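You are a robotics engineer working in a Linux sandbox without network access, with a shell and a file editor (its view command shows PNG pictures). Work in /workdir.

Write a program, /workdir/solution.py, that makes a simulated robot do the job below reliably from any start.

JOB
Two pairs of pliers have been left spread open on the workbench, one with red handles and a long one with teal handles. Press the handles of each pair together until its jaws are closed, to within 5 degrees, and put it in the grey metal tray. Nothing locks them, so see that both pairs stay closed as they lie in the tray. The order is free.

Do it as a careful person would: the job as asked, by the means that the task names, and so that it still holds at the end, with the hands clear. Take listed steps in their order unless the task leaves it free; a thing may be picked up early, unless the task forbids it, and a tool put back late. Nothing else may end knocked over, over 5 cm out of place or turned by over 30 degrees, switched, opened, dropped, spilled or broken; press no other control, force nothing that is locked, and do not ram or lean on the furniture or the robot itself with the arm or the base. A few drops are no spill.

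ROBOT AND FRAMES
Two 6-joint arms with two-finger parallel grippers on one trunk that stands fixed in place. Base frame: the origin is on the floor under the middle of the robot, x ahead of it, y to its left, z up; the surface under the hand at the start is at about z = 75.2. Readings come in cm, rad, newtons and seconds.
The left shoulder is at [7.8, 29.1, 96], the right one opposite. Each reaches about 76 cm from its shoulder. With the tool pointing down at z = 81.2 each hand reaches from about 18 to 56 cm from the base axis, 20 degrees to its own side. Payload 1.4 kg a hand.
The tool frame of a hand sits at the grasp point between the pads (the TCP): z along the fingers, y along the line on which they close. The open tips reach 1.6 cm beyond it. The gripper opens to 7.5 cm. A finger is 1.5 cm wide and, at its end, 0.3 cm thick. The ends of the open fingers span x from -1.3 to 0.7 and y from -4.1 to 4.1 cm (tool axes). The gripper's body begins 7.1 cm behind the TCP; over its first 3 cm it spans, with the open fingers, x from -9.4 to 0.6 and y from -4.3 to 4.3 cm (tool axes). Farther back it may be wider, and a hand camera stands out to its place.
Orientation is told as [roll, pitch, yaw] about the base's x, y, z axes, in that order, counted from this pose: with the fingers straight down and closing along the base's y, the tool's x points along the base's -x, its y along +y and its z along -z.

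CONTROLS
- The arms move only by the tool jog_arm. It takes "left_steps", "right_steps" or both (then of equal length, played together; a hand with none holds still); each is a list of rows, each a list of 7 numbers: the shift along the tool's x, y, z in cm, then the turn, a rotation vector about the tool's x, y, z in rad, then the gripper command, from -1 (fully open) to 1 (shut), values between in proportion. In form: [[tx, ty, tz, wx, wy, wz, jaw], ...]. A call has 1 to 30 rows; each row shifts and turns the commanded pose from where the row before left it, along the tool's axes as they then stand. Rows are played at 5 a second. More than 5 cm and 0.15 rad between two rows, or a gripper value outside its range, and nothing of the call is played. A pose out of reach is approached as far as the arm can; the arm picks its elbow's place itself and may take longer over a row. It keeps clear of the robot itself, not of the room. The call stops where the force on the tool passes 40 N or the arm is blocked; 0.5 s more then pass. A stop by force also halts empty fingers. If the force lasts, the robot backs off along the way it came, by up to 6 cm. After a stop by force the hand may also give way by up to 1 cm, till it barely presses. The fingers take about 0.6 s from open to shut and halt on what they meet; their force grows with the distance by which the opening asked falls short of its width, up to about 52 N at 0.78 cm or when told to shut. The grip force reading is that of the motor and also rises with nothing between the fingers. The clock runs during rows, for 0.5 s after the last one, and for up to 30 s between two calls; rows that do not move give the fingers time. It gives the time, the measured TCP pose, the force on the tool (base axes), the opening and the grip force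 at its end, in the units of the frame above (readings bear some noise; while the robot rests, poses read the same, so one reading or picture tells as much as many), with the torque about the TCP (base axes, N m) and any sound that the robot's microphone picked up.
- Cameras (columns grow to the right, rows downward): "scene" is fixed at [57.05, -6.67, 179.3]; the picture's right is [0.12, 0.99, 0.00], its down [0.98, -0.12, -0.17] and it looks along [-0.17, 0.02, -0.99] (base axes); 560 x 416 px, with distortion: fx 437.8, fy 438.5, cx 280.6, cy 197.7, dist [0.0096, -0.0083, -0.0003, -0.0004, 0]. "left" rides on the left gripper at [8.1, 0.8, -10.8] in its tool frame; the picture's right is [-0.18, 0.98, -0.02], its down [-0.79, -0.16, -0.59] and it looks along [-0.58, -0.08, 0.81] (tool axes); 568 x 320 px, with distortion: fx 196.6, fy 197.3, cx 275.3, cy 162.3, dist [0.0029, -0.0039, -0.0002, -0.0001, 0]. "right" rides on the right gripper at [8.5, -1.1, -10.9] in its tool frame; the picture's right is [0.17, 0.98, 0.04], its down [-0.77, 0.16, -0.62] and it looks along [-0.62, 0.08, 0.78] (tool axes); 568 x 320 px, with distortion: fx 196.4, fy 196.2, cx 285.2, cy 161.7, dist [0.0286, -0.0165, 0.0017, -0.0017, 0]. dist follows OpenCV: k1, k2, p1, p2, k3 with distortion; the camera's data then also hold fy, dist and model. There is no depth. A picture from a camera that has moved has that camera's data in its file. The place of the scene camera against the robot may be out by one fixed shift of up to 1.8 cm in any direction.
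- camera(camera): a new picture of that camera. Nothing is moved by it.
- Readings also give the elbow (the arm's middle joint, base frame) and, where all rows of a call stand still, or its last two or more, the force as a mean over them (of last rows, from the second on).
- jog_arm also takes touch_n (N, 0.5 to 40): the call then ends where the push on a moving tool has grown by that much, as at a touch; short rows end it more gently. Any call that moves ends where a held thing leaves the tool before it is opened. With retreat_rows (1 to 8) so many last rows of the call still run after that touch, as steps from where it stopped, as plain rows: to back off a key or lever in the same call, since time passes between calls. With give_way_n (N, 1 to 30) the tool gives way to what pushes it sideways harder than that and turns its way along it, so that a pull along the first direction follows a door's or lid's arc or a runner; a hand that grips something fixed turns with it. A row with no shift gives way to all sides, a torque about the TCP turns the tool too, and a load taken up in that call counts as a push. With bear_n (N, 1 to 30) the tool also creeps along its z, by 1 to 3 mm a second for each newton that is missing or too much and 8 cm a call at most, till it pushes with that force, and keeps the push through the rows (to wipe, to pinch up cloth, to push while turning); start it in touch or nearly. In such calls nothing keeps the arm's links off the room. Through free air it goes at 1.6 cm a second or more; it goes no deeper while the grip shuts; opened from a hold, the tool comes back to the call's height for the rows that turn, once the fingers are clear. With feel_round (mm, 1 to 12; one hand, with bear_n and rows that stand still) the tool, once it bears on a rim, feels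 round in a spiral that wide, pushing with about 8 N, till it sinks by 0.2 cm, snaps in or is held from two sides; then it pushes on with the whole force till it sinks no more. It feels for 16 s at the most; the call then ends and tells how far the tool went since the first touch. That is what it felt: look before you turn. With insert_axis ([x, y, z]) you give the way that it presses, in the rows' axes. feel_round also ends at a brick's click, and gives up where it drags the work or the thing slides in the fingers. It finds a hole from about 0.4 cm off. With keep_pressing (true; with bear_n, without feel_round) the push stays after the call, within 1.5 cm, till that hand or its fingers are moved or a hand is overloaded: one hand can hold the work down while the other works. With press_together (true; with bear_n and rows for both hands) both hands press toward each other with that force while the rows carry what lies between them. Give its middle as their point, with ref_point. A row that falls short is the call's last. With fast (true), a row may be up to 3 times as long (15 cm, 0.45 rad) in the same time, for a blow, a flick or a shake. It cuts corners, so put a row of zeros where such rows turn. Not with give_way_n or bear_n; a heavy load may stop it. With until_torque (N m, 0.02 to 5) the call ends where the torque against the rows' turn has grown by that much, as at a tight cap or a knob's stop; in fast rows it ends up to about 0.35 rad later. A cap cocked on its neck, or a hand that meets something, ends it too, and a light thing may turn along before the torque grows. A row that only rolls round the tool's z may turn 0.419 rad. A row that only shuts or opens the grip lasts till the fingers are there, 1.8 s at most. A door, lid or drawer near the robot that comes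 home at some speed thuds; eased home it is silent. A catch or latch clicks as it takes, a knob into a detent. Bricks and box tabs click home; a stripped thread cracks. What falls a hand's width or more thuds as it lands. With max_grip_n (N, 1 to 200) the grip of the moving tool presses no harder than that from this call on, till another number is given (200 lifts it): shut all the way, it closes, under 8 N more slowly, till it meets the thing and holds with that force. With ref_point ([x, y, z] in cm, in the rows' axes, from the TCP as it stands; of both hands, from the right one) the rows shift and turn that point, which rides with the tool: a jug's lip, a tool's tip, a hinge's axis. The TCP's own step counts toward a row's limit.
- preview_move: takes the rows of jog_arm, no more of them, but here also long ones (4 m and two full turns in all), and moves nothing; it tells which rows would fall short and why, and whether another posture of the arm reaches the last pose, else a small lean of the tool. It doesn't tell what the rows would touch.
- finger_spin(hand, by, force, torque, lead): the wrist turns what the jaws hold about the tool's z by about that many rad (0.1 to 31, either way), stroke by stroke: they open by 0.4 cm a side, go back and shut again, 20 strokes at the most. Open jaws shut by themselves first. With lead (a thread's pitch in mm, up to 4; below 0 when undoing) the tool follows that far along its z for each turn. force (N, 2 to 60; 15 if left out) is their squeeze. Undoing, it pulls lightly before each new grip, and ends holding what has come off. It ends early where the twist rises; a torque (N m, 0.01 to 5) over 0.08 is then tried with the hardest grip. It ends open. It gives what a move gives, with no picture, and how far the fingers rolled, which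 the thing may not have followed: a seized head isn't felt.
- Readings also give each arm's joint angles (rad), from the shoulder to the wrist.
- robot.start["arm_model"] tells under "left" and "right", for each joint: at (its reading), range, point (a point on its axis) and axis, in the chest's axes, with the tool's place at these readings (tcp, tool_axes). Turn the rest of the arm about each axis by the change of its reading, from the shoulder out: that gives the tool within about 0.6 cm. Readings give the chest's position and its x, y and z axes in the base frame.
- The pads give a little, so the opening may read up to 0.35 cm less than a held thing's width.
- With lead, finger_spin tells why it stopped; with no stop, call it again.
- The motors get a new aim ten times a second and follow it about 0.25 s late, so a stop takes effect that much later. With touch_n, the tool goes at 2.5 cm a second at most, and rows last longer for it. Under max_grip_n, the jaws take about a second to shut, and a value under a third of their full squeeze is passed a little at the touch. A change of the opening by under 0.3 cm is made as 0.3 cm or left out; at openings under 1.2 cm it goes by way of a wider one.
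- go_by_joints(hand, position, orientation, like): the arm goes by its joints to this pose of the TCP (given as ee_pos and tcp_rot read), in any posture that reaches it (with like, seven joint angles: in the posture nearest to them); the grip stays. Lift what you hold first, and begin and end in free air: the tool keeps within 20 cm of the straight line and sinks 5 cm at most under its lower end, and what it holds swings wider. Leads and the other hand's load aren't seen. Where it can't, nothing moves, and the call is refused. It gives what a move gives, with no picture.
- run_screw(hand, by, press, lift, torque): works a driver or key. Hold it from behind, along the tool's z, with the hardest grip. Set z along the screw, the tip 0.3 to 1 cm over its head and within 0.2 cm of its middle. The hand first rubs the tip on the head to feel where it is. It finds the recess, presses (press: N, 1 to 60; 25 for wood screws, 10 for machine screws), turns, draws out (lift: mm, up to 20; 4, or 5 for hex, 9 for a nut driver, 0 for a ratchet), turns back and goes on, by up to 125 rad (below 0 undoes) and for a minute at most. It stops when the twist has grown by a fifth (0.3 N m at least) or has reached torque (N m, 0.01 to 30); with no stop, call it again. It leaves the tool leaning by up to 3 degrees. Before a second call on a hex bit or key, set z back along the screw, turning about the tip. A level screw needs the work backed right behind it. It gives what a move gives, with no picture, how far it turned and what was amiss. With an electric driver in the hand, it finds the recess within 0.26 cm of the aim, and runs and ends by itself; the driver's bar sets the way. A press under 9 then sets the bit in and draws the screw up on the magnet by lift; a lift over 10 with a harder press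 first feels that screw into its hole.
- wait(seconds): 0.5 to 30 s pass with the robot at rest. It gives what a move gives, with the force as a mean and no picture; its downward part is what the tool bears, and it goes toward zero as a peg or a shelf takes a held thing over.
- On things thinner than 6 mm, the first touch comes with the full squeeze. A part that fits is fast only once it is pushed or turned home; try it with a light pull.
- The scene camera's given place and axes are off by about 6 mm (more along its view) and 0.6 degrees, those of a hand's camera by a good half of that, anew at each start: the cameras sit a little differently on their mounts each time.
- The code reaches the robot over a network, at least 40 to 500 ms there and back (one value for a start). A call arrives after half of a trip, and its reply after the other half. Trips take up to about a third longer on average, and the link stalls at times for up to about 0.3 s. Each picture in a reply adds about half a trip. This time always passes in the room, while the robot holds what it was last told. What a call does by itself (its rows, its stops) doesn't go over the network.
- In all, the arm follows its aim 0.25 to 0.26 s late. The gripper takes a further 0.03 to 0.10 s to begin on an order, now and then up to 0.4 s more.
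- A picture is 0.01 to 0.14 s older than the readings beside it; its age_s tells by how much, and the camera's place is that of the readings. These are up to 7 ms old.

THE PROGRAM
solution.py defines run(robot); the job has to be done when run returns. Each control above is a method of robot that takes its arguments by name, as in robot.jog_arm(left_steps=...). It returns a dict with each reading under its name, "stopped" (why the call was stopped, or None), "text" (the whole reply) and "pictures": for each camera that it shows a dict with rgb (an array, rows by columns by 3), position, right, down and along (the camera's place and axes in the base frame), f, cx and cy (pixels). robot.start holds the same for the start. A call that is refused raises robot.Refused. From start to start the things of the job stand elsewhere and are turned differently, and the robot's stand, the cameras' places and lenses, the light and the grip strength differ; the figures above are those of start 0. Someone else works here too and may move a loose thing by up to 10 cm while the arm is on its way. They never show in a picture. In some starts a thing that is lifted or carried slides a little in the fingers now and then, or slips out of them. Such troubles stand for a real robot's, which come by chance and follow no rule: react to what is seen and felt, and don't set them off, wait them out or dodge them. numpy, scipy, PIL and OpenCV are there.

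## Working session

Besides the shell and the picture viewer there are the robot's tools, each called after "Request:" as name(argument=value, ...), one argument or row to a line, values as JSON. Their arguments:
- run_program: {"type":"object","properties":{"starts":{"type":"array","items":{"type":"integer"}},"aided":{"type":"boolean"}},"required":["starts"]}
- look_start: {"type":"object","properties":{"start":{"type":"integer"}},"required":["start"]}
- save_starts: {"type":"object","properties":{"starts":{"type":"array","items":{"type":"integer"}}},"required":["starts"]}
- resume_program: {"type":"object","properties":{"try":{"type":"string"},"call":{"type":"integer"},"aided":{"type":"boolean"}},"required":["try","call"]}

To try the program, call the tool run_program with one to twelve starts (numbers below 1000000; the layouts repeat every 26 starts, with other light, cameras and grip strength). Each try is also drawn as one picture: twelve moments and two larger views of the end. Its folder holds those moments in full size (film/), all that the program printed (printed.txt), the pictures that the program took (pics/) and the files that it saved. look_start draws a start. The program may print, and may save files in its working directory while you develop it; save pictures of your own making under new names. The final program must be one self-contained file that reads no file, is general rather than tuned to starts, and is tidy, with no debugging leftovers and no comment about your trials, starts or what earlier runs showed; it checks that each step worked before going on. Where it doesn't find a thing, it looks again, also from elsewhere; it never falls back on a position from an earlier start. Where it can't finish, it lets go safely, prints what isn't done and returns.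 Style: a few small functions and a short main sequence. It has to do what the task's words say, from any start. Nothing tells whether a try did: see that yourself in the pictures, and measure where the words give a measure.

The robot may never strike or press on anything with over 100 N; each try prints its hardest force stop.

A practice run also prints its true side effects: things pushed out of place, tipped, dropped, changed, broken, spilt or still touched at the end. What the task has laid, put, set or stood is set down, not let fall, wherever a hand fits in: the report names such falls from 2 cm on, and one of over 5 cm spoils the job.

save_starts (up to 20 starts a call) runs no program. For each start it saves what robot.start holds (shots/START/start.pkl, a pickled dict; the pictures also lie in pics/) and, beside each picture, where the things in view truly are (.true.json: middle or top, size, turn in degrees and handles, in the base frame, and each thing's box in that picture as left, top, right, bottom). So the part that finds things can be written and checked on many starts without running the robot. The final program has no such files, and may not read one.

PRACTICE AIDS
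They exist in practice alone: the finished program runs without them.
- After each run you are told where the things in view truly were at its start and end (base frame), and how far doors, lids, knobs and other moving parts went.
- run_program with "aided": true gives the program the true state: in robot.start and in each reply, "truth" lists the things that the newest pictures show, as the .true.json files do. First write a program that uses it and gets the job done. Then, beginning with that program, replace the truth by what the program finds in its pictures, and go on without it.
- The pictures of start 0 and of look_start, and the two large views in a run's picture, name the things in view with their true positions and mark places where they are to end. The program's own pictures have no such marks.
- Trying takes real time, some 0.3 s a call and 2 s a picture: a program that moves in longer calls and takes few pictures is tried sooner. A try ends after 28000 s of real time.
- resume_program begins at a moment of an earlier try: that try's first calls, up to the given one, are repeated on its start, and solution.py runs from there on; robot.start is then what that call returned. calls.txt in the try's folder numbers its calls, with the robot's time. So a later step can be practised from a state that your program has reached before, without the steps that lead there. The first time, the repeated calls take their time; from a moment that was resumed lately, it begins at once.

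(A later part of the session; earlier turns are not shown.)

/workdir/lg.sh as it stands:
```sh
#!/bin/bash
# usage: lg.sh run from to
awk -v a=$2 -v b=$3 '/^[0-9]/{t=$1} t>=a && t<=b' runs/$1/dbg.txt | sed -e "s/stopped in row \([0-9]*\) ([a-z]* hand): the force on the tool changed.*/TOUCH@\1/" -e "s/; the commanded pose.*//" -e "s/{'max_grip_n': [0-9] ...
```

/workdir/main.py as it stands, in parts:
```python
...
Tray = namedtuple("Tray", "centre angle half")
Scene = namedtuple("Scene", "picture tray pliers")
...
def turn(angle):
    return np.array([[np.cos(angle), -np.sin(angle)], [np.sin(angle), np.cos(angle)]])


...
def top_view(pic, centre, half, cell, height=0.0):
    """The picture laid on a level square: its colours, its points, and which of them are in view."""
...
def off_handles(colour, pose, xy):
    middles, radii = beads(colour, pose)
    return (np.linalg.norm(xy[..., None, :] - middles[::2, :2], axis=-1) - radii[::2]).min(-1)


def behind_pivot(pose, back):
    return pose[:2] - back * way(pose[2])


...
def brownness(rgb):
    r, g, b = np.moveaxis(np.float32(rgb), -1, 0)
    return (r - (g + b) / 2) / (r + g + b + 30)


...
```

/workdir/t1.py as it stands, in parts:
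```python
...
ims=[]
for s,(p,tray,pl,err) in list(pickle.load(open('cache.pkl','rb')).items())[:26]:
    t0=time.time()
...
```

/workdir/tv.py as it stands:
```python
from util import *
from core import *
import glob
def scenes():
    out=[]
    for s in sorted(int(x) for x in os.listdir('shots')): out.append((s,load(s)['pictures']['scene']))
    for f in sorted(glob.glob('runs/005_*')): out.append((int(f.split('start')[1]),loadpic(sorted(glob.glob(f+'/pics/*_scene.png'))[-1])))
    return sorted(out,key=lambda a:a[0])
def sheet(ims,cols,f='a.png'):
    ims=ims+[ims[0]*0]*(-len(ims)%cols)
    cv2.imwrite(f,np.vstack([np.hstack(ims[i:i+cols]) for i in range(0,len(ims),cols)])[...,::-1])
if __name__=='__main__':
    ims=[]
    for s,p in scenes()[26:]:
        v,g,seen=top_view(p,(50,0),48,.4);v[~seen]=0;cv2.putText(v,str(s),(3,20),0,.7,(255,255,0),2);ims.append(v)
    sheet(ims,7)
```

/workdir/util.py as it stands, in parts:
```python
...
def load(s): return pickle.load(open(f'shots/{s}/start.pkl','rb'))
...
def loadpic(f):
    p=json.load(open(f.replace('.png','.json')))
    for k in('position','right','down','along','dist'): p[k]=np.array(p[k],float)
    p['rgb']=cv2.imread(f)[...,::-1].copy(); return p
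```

View /workdir/runs/008_start2/film.png

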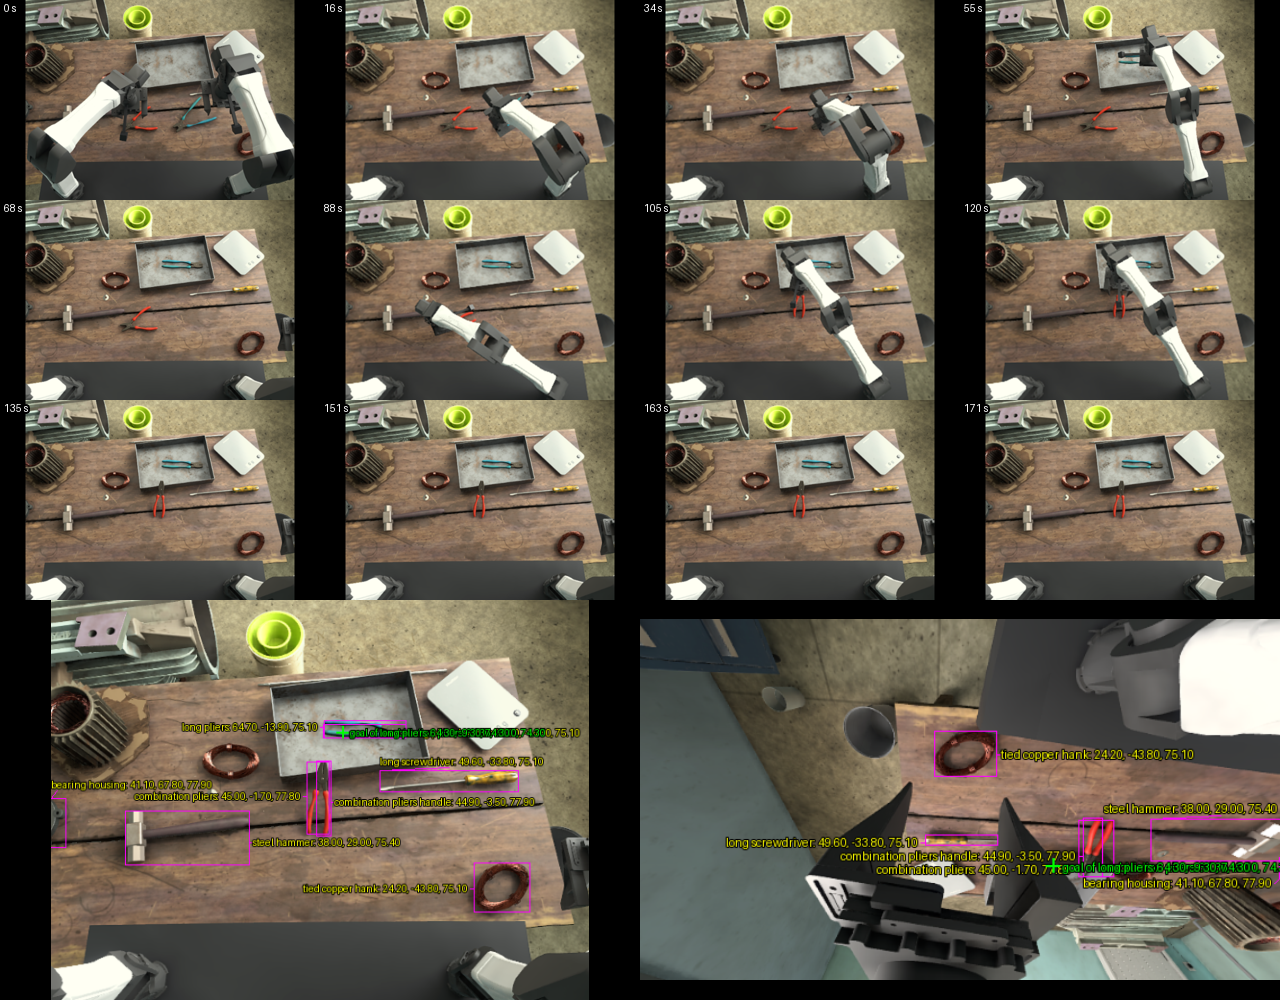

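```bash
cd /workdir && ./lg.sh 008_start10 0 95 | grep -v pose_error | cut -c1-170; echo ...;./lg.sh 008_start10 150 211 | grep -v pose_error| cut -c1-170 | tail -32
```

```text
2.8 right 8 pads [ 18.35 -49.75] h 22.99 eul [-0.3 0.4 -0.5] gap 7.5 0.0 F [-1.8 3.3 -2.8] 
4.2 left 3 pads [18.46 50.25] h 23.22 eul [ 0.5 0.1 -0.4] gap 7.5 0.1 F [1.8 1.3 -0.2] 
 PIC scene (comb [45.1 10.2 75.1] 32.0 ) (comb [43.7 5.7 75.2] 81.0 0) (long [38.0 -14.8 75.1] 32.0 ) (long [38.7 -21.9 75.2] 98.0 0)
 find_tray (array([ 70.12 -20.12]) (-4.0) array([13.2 16. ]))
 find_pliers (teal array([ 36.33 -15.2 114.38 32.36]) 0.93)
 find_pliers (red array([43.09 9.99 97.88 31.99]) 0.91)
14.3 right 15 pads [ 37.22 -18.53] h 7.90 eul [114.1 0.3 0.2] gap 7.5 0.0 F [-1.2 -1.1 1.2] 
 PIC right (comb [45.1 10.2 75.1] 32.0 ) (comb [43.7 5.7 75.2] 81.0 0) (long [38.0 -14.8 75.1] 32.0 ) (long [38.7 -21.9 75.2] 98.0 0)
 fit teal 0.6 [ 36.24 -15.09 114.63 32.04]
16.8 right 4 pads [ 38.01 -17.9 ] h 3.06 eul [114.6 -0.5 -0.4] gap 7.5 0.1 F [-0.4 -0.7 1.8] 
 PIC right (comb [45.1 10.2 75.1] 32.0 ) (comb [43.7 5.7 75.2] 81.0 0) (long [39.5 -20.7 75.1] 30.6 ) (long [43.2 -26.7 75.2] 124.0 0)
 fit teal 0.21 [ 35.01 -18.05 136.47 17.17]
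>>> Looking again: the teal pliers are no longer where they were.
19.2 right 4 pads [ 37.52 -18.15] h 11.96 eul [114.7 1.3 -0.3] gap 7.5 0.1 F [0.0 -0.7 -3.7] 
23.2 right 15 pads [ 18.61 -49.84] h 23.23 eul [ 0.8 0.2 -1.3] gap 7.5 0.1 F [-3.1 5.0 -4.2] 
 PIC scene (comb [45.1 10.2 75.1] 32.0 ) (comb [43.7 5.7 75.2] 81.0 0) (long [39.5 -20.7 75.1] 30.6 ) (long [43.2 -26.7 75.2] 124.0 0)
 find_tray (array([ 70.12 -20.12]) (-4.0) array([13.2 16. ]))
 find_pliers (teal array([ 37.86 -21.09 140.37 30.94]) 0.9)
 find_pliers (red array([43.08 10. 97.91 31.93]) 0.9)
31.5 right 10 pads [ 40.35 -23.58] h 8.24 eul [-40.1 -0. 0. ] gap 7.5 0.0 F [-6.2 -1.5 1.0] 
 PIC right (comb [45.1 10.2 75.1] 32.0 ) (comb [43.7 5.7 75.2] 81.0 0) (long [39.5 -20.7 75.1] 30.6 ) (long [43.2 -26.7 75.2] 124.0 0)
 fit teal 0.92 [ 37.8 -21.19 140.57 31.02]
33.8 right 4 pads [ 40.82 -23.45] h 3.08 eul [-39.6 0. -0.6] gap 7.5 0.1 F [-2.9 -1.8 2.3] 
 PIC right (comb [45.1 10.2 75.1] 32.0 ) (comb [43.7 5.7 75.2] 81.0 0) (long [39.5 -20.7 75.1] 30.6 ) (long [43.2 -26.7 75.2] 124.0 0)
 fit teal 0.9 [ 37.82 -21.22 140.58 31.03]
35.8 right 2 pads [ 40.42 -23.19] h 2.15 eul [-39.5 0.2 0. ] gap 7.5 0.1 F [-0.2 -1.2 2.3] 
38.2 right 8 pads [ 40.36 -23.25] h -0.18 eul [-39.6 0.3 0. ] gap 7.5 0.0 F [-2.3 -0.2 5.6] T 
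42.4 right 3 pads [ 40.29 -23.19] h -0.16 eul [-39.3 0.1 0.4] gap 3.86 15.3 F [-0.2 -0.2 5.1] 
 PIC right (comb [45.1 10.2 75.1] 32.0 ) (comb [43.7 5.7 75.2] 81.0 0) (long [39.0 -20.3 75.1] -0.0 ) (long [44.0 -25.3 75.2] 138.0 0)
 fit teal 0.81 [ 37.46 -20.73 138.12 0.42]
45.2 right 3 pads [ 40.33 -23.17] h -0.13 eul [-39.4 -0.2 0.3] gap 7.45 0.1 F [-0.6 -0.1 -0.2] 
46.6 right 3 pads [ 39.59 -23.21] h 1.61 eul [-39.3 -1.3 1.4] gap 7.45 0.0 F [-0.6 -0.7 -2.7] 
48.1 right 3 pads [ 43.1 -25.11] h 3.55 eul [-41.7 1.2 -1. ] gap 7.45 0.1 F [-8.9 -0.1 1.0] 
 PIC right (comb [45.1 10.2 75.1] 32.0 ) (comb [43.7 5.7 75.2] 81.0 0) (long [39.0 -20.3 75.1] 0.0 ) (long [44.0 -25.3 75.2] 138.0 0)
 fit teal 0.92 [ 37.36 -20.63 138.39 -0.05]
50.1 right 2 pads [ 42.81 -25.15] h 2.38 eul [-41.6 0.2 -0.1] gap 7.45 0.0 F [-5.2 0.7 1.3] 
51.1 right 1 pads [ 42.73 -25.28] h 2.26 eul [-41.7 0.2 -0.1] gap 7.45 0.0 F [0.0 1.3 2.7] 
53.5 right 8 pads [ 42.56 -25.37] h -0.16 eul [-41.7 0.2 -0.1] gap 7.45 0.0 F [-2.9 0.5 5.4] T 
57.7 right 3 pads [ 42.47 -25.43] h -0.16 eul [-41.6 -0.2 0.2] gap 3.61 15.8 F [1.4 -0.1 4.5] 
 PIC right (comb [45.1 10.2 75.1] 32.0 ) (comb [43.7 5.7 75.2] 81.0 0) (long [38.6 -20.6 75.1] -0.0 ) (long [43.8 -25.6 75.2] 139.0 0)
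 fit teal 0.89 [ 37.04 -21.01 138.98 0.28]
59.9 right 3 pads [ 42.44 -25.48] h -0.18 eul [-41.7 -0.2 -0.2] gap 3.56 52.4 F [-0.7 -0.8 4.4] 
62.6 right 6 pads [ 41.66 -25.52] h 5.83 eul [-41.6 -1.7 1.2] gap 3.55 52.0 F [-0.1 -0.9 -6.2] 
63.8 right 2 pads [ 42.47 -25.59] h 8.45 eul [-41.6 -0.9 -0.2] gap 3.55 52.2 F [7.3 0.4 -6.0] 
68.3 right 31 pads [ 53.29 -24.33] h 8.23 eul [ 22.1 -12.9 -3.4] gap 3.55 52.2 F [-0.4 0.5 -5.3] 
72.8 right 18 pads [ 66.6 -21.23] h 8.24 eul [106.5 -26.4 0.4] gap 3.55 51.9 F [-6.1 0.0 -5.0] 
73.9 right 1 pads [ 68.16 -20.97] h 8.94 eul [106.4 -30.2 0.1] gap 3.55 52.1 F [9.4 2.0 -3.4] 
 PIC scene (comb [45.1 10.2 75.1] 32.0 ) (comb [43.7 5.7 75.2] 81.0 0) (long [70.7 -27.3 85.1] -0.0 ) (long [69.0 -20.4 85.4] -74.0 30)
 tray_unmoved True
 PIC right (comb [45.1 10.2 75.1] 32.0 ) (comb [43.7 5.7 75.2] 81.0 0) (long [70.7 -27.3 85.1] -0.0 ) (long [69.0 -20.4 85.4] -74.0 30)
76.0 right 1 pads [ 68.1 -20.84] h 7.50 eul [105.5 -30.2 -0.9] gap 3.55 51.9 F [3.9 1.3 -1.7] 
77.3 right 3 pads [ 67.91 -21.11] h 1.87 eul [105.9 -27.1 -0.1] gap 3.55 52.2 F [-9.4 -2.7 -2.5] 
78.5 right 1 pads [ 68.29 -20.88] h 2.18 eul [106.2 -28.1 0.1] gap 3.55 51.9 F [13.4 2.8 -4.8] 
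80.1 right 8 pads [ 66.99 -21.02] h 0.42 eul [105.7 -25. -0.9] gap 3.55 51.8 F [-0.5 0.3 -2.2] T TOUCH@4
81.5 right 3 pads [ 67.82 -20.91] h 1.00 eul [105.6 -26.9 -0.8] gap 3.95 0.1 F [0.4 -0.3 -0.9] 
83.1 right 3 pads [ 67.83 -20.96] h 0.83 eul [105.7 -26.9 -0.3] gap 4.85 0.1 F [-2.4 -0.8 -2.0] 
84.8 right 5 pads [ 66.35 -21.39] h 4.18 eul [105.9 -27.5 -0.1] gap 4.85 0.0 F [9.1 1.1 -1.3] 
86.2 right 3 pads [ 62.72 -22.4 ] h 12.42 eul [105.8 -28.6 -0.1] gap 4.85 0.0 F [10.3 1.5 0.1] 
90.4 right 17 pads [ 18.05 -50.33] h 23.46 eul [-0. -0.3 0.6] gap 7.45 0.0 F [-2.2 3.8 -3.4] 
 PIC scene (comb [45.1 10.2 75.1] 32.0 ) (comb [43.7 5.7 75.2] 81.0 0) (long [71.1 -27.8 75.4] -0.0 ) (long [69.4 -20.9 75.5] -73.0 0)
 find_tray (array([ 69.03 -19.95]) (-4.0) array([12.1 16.1]))
 find_pliers (teal array([ 69.69 -27.86 287.29 -0.1 ]) 0.81)
 find_pliers (red array([43.08 10. 97.87 31.93]) 0.9)
...
171.7 right 4 pads [31.57 4.5 ] h 3.03 eul [99.6 0.1 -0.8] gap 7.5 0.1 F [0.4 -0.1 2.1] 
 PIC right (comb [32.8 8.4 75.1] -0.0 ) (comb [32.7 3.7 75.2] 99.0 0) (long [71.1 -27.8 75.4] -0.0 ) (long [69.4 -20.9 75.5] -73.0 0)
 fit red 0.82 [30.72 8.01 99.69 -0.22]
173.4 right 1 pads [31.33 3.83] h 1.84 eul [99.7 0.2 0.4] gap 7.5 0.0 F [-5.4 -7.3 1.4] 
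174.3 right 1 pads [31.34 3.99] h 2.12 eul [99.8 0.2 0.4] gap 7.5 0.1 F [-3.5 -5.5 0.3] 
176.7 right 8 pads [31.51 4.4 ] h -0.16 eul [99.9 -0.6 -0.5] gap 7.5 0.1 F [-1.3 -2.0 4.1] T 
180.5 right 3 pads [31.26 4.19] h -0.14 eul [99.7 -0. -0.2] gap 3.95 16.4 F [-2.3 -2.8 3.1] 
 PIC right (comb [32.7 8.4 75.1] -0.0 ) (comb [32.7 3.7 75.2] 99.0 0) (long [71.1 -27.8 75.4] -0.0 ) (long [69.4 -20.9 75.5] -73.0 0)
 fit red 0.87 [30.71 8.02 99.41 -0.16]
182.5 right 3 pads [31.11 4.2 ] h -0.19 eul [99.8 -0.1 -0. ] gap 3.9 54.0 F [-2.6 -3.9 3.3] 
184.7 right 6 pads [30.8 3.75] h 5.57 eul [99.8 1.4 1.5] gap 3.9 53.5 F [2.6 4.1 -5.0] 
185.9 right 2 pads [31.07 4.22] h 8.57 eul [99.9 0.1 0.1] gap 3.89 53.0 F [4.6 7.6 -5.4] 
191.2 right 23 pads [ 70.94 -16.94] h 8.47 eul [104.1 -43.3 -2.4] gap 3.9 53.7 F [5.2 2.4 -2.0] 
192.4 right 2 pads [ 71.95 -16.87] h 8.07 eul [105.8 -45. -1. ] gap 3.9 53.0 F [-9.6 -1.7 -2.4] 
 PIC scene (comb [72.8 -13.0 84.7] -0.0 ) (comb [73.2 -17.7 84.4] 102.0 44) (long [71.1 -27.8 75.4] -0.0 ) (long [69.4 -20.9 75.5] -73.0 0)
 tray_unmoved True
 PIC right (comb [72.8 -13.0 84.7] -0.0 ) (comb [73.2 -17.7 84.4] 102.0 44) (long [71.1 -27.8 75.4] -0.0 ) (long [69.4 -20.9 75.5] -73.0 0)
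194.4 right 1 pads [ 72.77 -17.08] h 7.68 eul [106.5 -43.3 0.1] gap 3.9 53.9 F [9.0 2.6 -1.9] 
195.4 right 1 pads [ 72.39 -17.29] h 6.91 eul [106. -42.2 0.3] gap 3.9 53.4 F [5.8 1.8 -1.6] 
197.1 right 3 pads [ 72.22 -17.36] h 2.28 eul [106. -39.4 0.3] gap 3.9 53.7 F [4.7 0.8 -3.4] 
198.3 right 8 pads [ 71.08 -17.49] h 0.72 eul [105.8 -36.2 -0.2] gap 3.9 53.5 F [-1.6 0.2 0.1] T TOUCH@2
199.4 right 5 pads [ 71.01 -17.47] h 0.66 eul [106. -36. -0.2] gap 3.9 53.3 F [-1.6 -1.2 -0.5] T TOUCH@2
201.0 right 3 pads [ 71.11 -17.47] h 0.63 eul [106. -36.3 -0.2] gap 4.3 0.0 F [-4.2 0.1 0.3] 
202.9 right 3 pads [ 71.32 -17.39] h 0.54 eul [106.2 -36.9 -0. ] gap 5.2 0.0 F [-0.3 -0.6 1.0] 
204.9 right 6 pads [ 68.54 -18.12] h 2.59 eul [106.1 -35.3 -0.1] gap 5.2 0.1 F [9.4 2.8 -1.2] 
206.5 right 4 pads [ 63.1 -19.77] h 11.52 eul [106. -36.2 -0.1] gap 5.2 0.0 F [9.5 2.6 -0.7] 
210.9 right 18 pads [ 17.97 -49.99] h 23.50 eul [-0.3 -0.5 0.2] gap 7.5 0.0 F [-1.0 2.1 -1.1] 
 PIC scene (comb [72.4 -14.0 75.4] 1.0 ) (comb [72.8 -18.7 75.5] 104.0 0) (long [71.2 -27.8 75.4] -0.0 ) (long [68.8 -21.1 75.5] -68.0 0)
 find_tray (array([ 70.13 -20.02]) (-4.0) array([13.2 16.1]))
 find_pliers (teal array([ 69.74 -27.89 292.42 0.11]) 0.82)
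 find_pliers (red array([ 70.84 -14.11 105.23 0.47]) 0.94)
>>> Both pairs of pliers lie closed in the tray.
```

View /workdir/runs/008_start10/film.png

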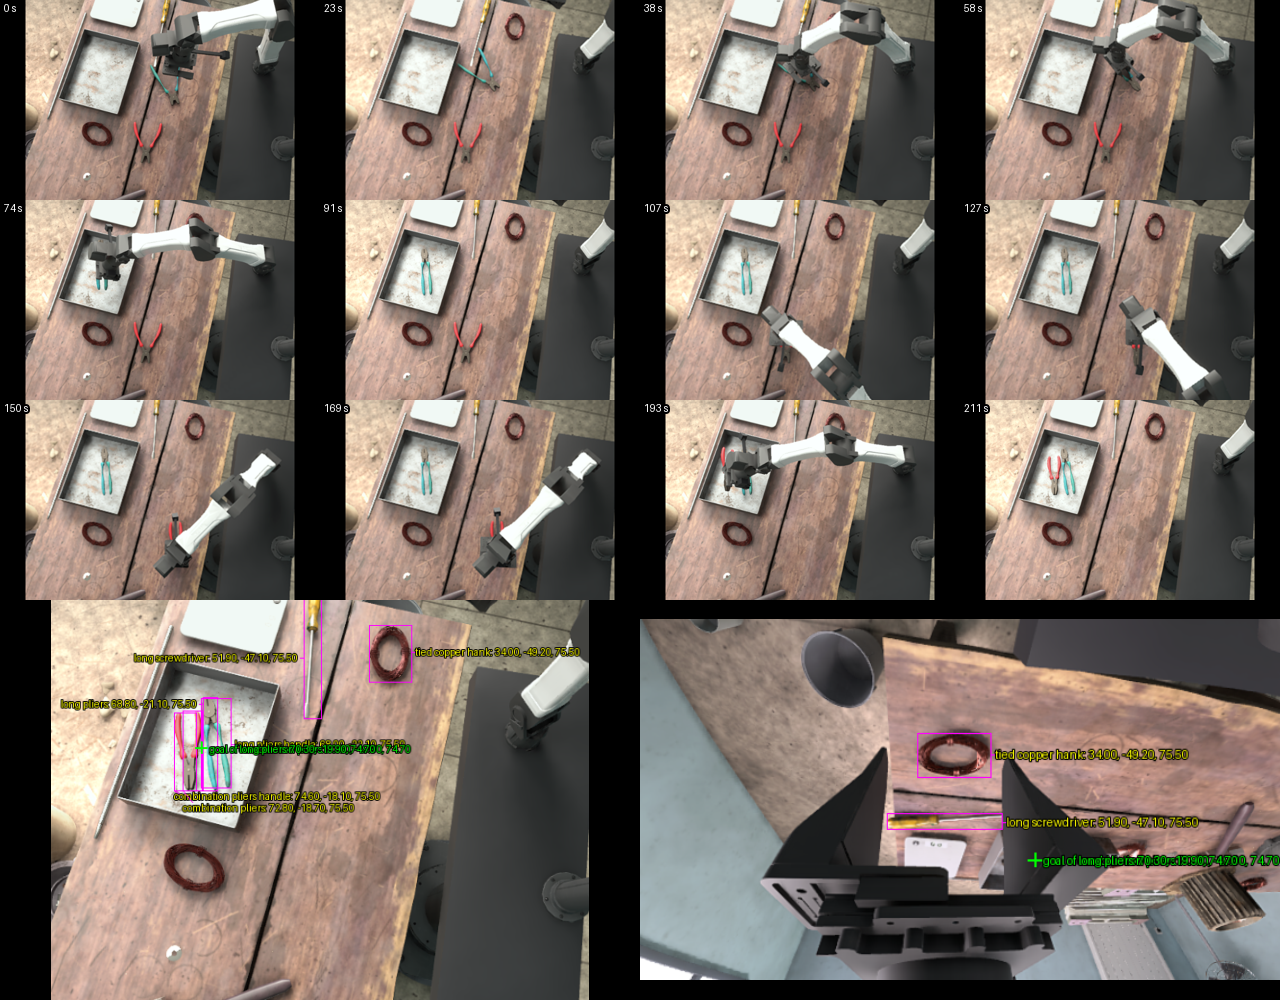

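```bash
cd /workdir && cat > tops.py <<'E'
import sys,glob
from util import loadpic
from tv import sheet
from main import *
run,cx,cy,half=sys.argv[1],*map(float,sys.argv[2:5])
fs=[f for f in sorted(glob.glob(f'runs/{run}/pics/*.png')) if any(k in f.split('/')[-1] for k in sys.argv[5:])]
ims=[]
for f in fs:
    v=top_view(loadpic(f),(cx,cy),half,half/200)[0][:400,:400].copy();cv2.putText(v,f.split('/')[-1],(3,20),0,.6,(255,255,0),2);ims.append(v)
sheet(ims,min(4,len(ims)))
E
ls runs/008_start10/pics/*.png | xargs -n1 basename | tr '\n' ' '; python3 tops.py 008_start10 48 -38 28 scene; ./lg.sh 008_start10 100 165 | grep -v pose_error| cut -c1-150 | tail -28
```

```text
000_left.png 000_right.png 000_scene.png 003_scene.png 006_right.png 008_right.png 012_scene.png 015_right.png 017_right.png 022_right.png 027_right.png 034_right.png 044_scene.png 045_right.png 057_scene.png 060_left.png 062_left.png 068_left.png 082_scene.png 085_right.png 087_right.png 092_right.png 098_scene.png 101_right.png 103_right.png 109_right.png 116_scene.png 117_right.png 129_scene.png 123.3 left 3 pads [31.92 4.78] h 0.12 eul [-80.2 1. -1.1] gap 5.19 0.1 F [-0.2 1.0 0.0] 
125.3 left 6 pads [31.57 5.05] h 3.51 eul [-80.3 0.6 -0.5] gap 5.19 0.1 F [-0.7 0.5 -2.6] 
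127.0 left 4 pads [31.42 5. ] h 13.08 eul [-80.3 0.7 -0.6] gap 5.19 0.1 F [-0.1 2.1 -2.4] 
130.0 left 11 pads [18.1 49.75] h 23.45 eul [ 0.6 -0.2 -1.4] gap 7.49 0.1 F [-3.2 -4.4 -3.7] 
 PIC scene (comb [32.8 8.9 75.1] 0.0 ) (comb [32.9 4.2 75.2] 99.0 0) (long [71.1 -27.8 75.4] -0.0 ) (long [69.4 -20.9 75.5] -73.0 0)
 find_tray (array([ 69.03 -19.95]) (-4.0) array([12.1 16.1]))
 find_pliers (teal array([ 69.71 -27.86 287.37 -0.05]) 0.82)
 find_pliers (red array([ 30.79 8.48 100.08 -0.73]) 0.92)
139.4 right 15 pads [31.54 5.05] h 8.76 eul [99.6 -0.8 -0.4] gap 7.45 0.1 F [-5.9 -9.8 0.0] 
 PIC right (comb [32.8 8.9 75.1] 0.0 ) (comb [32.9 4.2 75.2] 99.0 0) (long [71.1 -27.8 75.4] -0.0 ) (long [69.4 -20.9 75.5] -73.0 0)
 fit red 0.78 [ 30.79 8.5 100.12 -0.35]
142.0 right 5 pads [31.49 5.07] h 3.09 eul [100.6 -0.7 -0. ] gap 7.45 0.0 F [0.1 1.3 0.6] 
 PIC right (comb [32.8 8.9 75.1] 0.0 ) (comb [32.9 4.2 75.2] 99.0 0) (long [71.1 -27.8 75.4] -0.0 ) (long [69.4 -20.9 75.5] -73.0 0)
 fit red 0.8 [30.81 8.49 99.99 -0.21]
143.8 right 2 pads [31.61 4.53] h 2.22 eul [100.2 0.1 -0. ] gap 7.45 0.0 F [-0.5 0.4 1.6] 
146.3 right 8 pads [31.5 4.59] h -0.19 eul [100.2 -0.1 -0.1] gap 7.45 0.0 F [-0.1 0.5 6.1] T 
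150.2 right 3 pads [31.51 4.58] h -0.19 eul [100.1 0. -0.1] gap 3.98 16.4 F [-0.9 -0.5 2.8] 
 PIC right (comb [33.1 9.0 75.1] -0.0 ) (comb [33.1 4.2 75.2] 100.0 0) (long [71.1 -27.8 75.4] -0.0 ) (long [69.4 -20.9 75.5] -73.0 0)
 fit red 0.89 [ 31.05 8.55 100.48 -0.1 ]
152.4 right 3 pads [31.59 4.52] h -0.19 eul [100. -0.2 0.1] gap 3.93 53.0 F [1.8 3.4 6.3] 
155.6 right 6 pads [31.2 3.99] h 6.45 eul [100.1 1.3 1.4] gap 0.0 42.7 F [0.1 -0.8 -0.3] stopped in row 6 (right hand): the held thing left the tool
>>> Looking again: the right hand was stopped in row 6 (right hand): the held thing left the tool
157.0 right 3 pads [31.18 3.93] h 11.99 eul [100.1 2.3 2.4] gap 0.0 42.4 F [3.4 3.7 -2.1] 
160.5 right 14 pads [ 18.06 -49.69] h 22.96 eul [-0. 0.8 -1.2] gap 7.5 0.0 F [-2.0 4.3 -2.4] 
 PIC scene (comb [32.8 8.4 75.1] -0.0 ) (comb [32.7 3.7 75.2] 99.0 0) (long [71.1 -27.8 75.4] -0.0 ) (long [69.4 -20.9 75.5] -73.0 0)
 find_tray (array([ 69.03 -19.95]) (-4.0) array([12.1 16.1]))
 find_pliers (teal array([ 69.71 -27.91 287.32 0. ]) 0.82)
 find_pliers (red array([30.72 7.98 99.63 -0.72]) 0.91)
```

View /workdir/a.png

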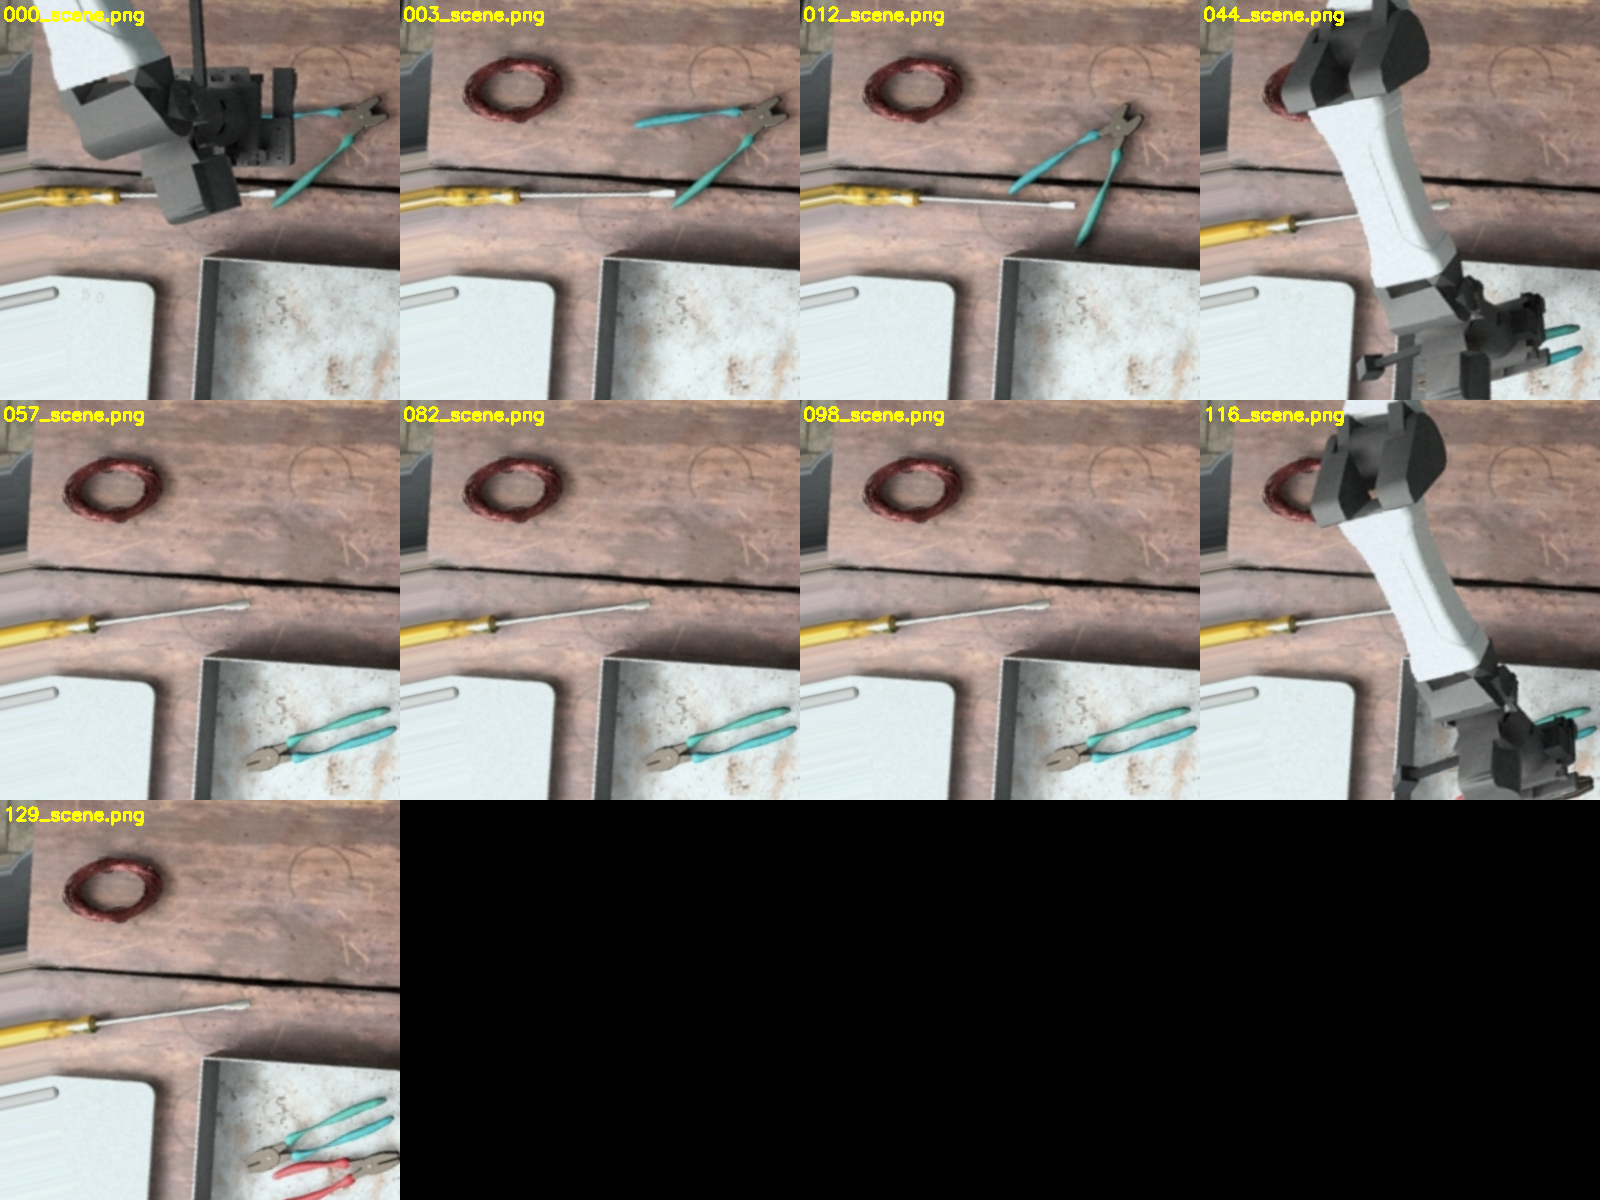

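```bash
cd /workdir && cat > t4.py <<'E'
from tv import sheet
from main import *
import pickle
def clutter(scene, colour, cell):
    pose, (view, grid, seen) = scene.pliers[colour], top_view(scene.picture, (38, 0), 45, cell)
    xy = grid[..., :2]
    view = cv2.morphologyEx(view, cv2.MORPH_CLOSE, np.ones((int(1.5/cell)|1,)*2))
    shade = np.log(np.float32(view) + 20)
    near = seen & (np.linalg.norm(xy - pose[:2], axis=-1) < 20)
    unlike = shade - np.median(shade[near & (brownness(view) > np.percentile(brownness(view)[near],30))], axis=0)
    odd = (np.ptp(unlike, axis=-1) > 0.22) | (abs(unlike.mean(-1)) > 0.45) | ~seen
    along, across = np.moveaxis((xy - pose[:2]) @ turn(pose[2]), -1, 0)
    own = (off_handles(colour, pose, xy) < 1.0) | (np.hypot(along / 6, across / 3.5) < 1)
    return xy, odd & ~own
ims=[]
for s,(p,tray,pl,err) in list(pickle.load(open('cache.pkl','rb')).items()):
    sc=Scene(p,Tray(*tray),dict(pl))
    if pl['teal'] is None: continue
    xy,c=clutter(sc,'teal',.25)
    v=top_view(p,(38,0),45,.25)[0]
    o=v.copy();o[c]=(0,255,0)
    i,j=((behind_pivot(pl['teal'],10)-xy[0,0])/.25).astype(int)
    w=np.s_[i-40:i+40,j-60:j+60]
    im=np.hstack([v[w],o[w]]);im=cv2.resize(im,None,fx=1.4,fy=1.4);cv2.putText(im,str(s),(3,15),0,.5,(255,255,0),2);ims.append(im)
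sheet(ims,5)
E
python3 t4.py
```

```text
(no output)
```

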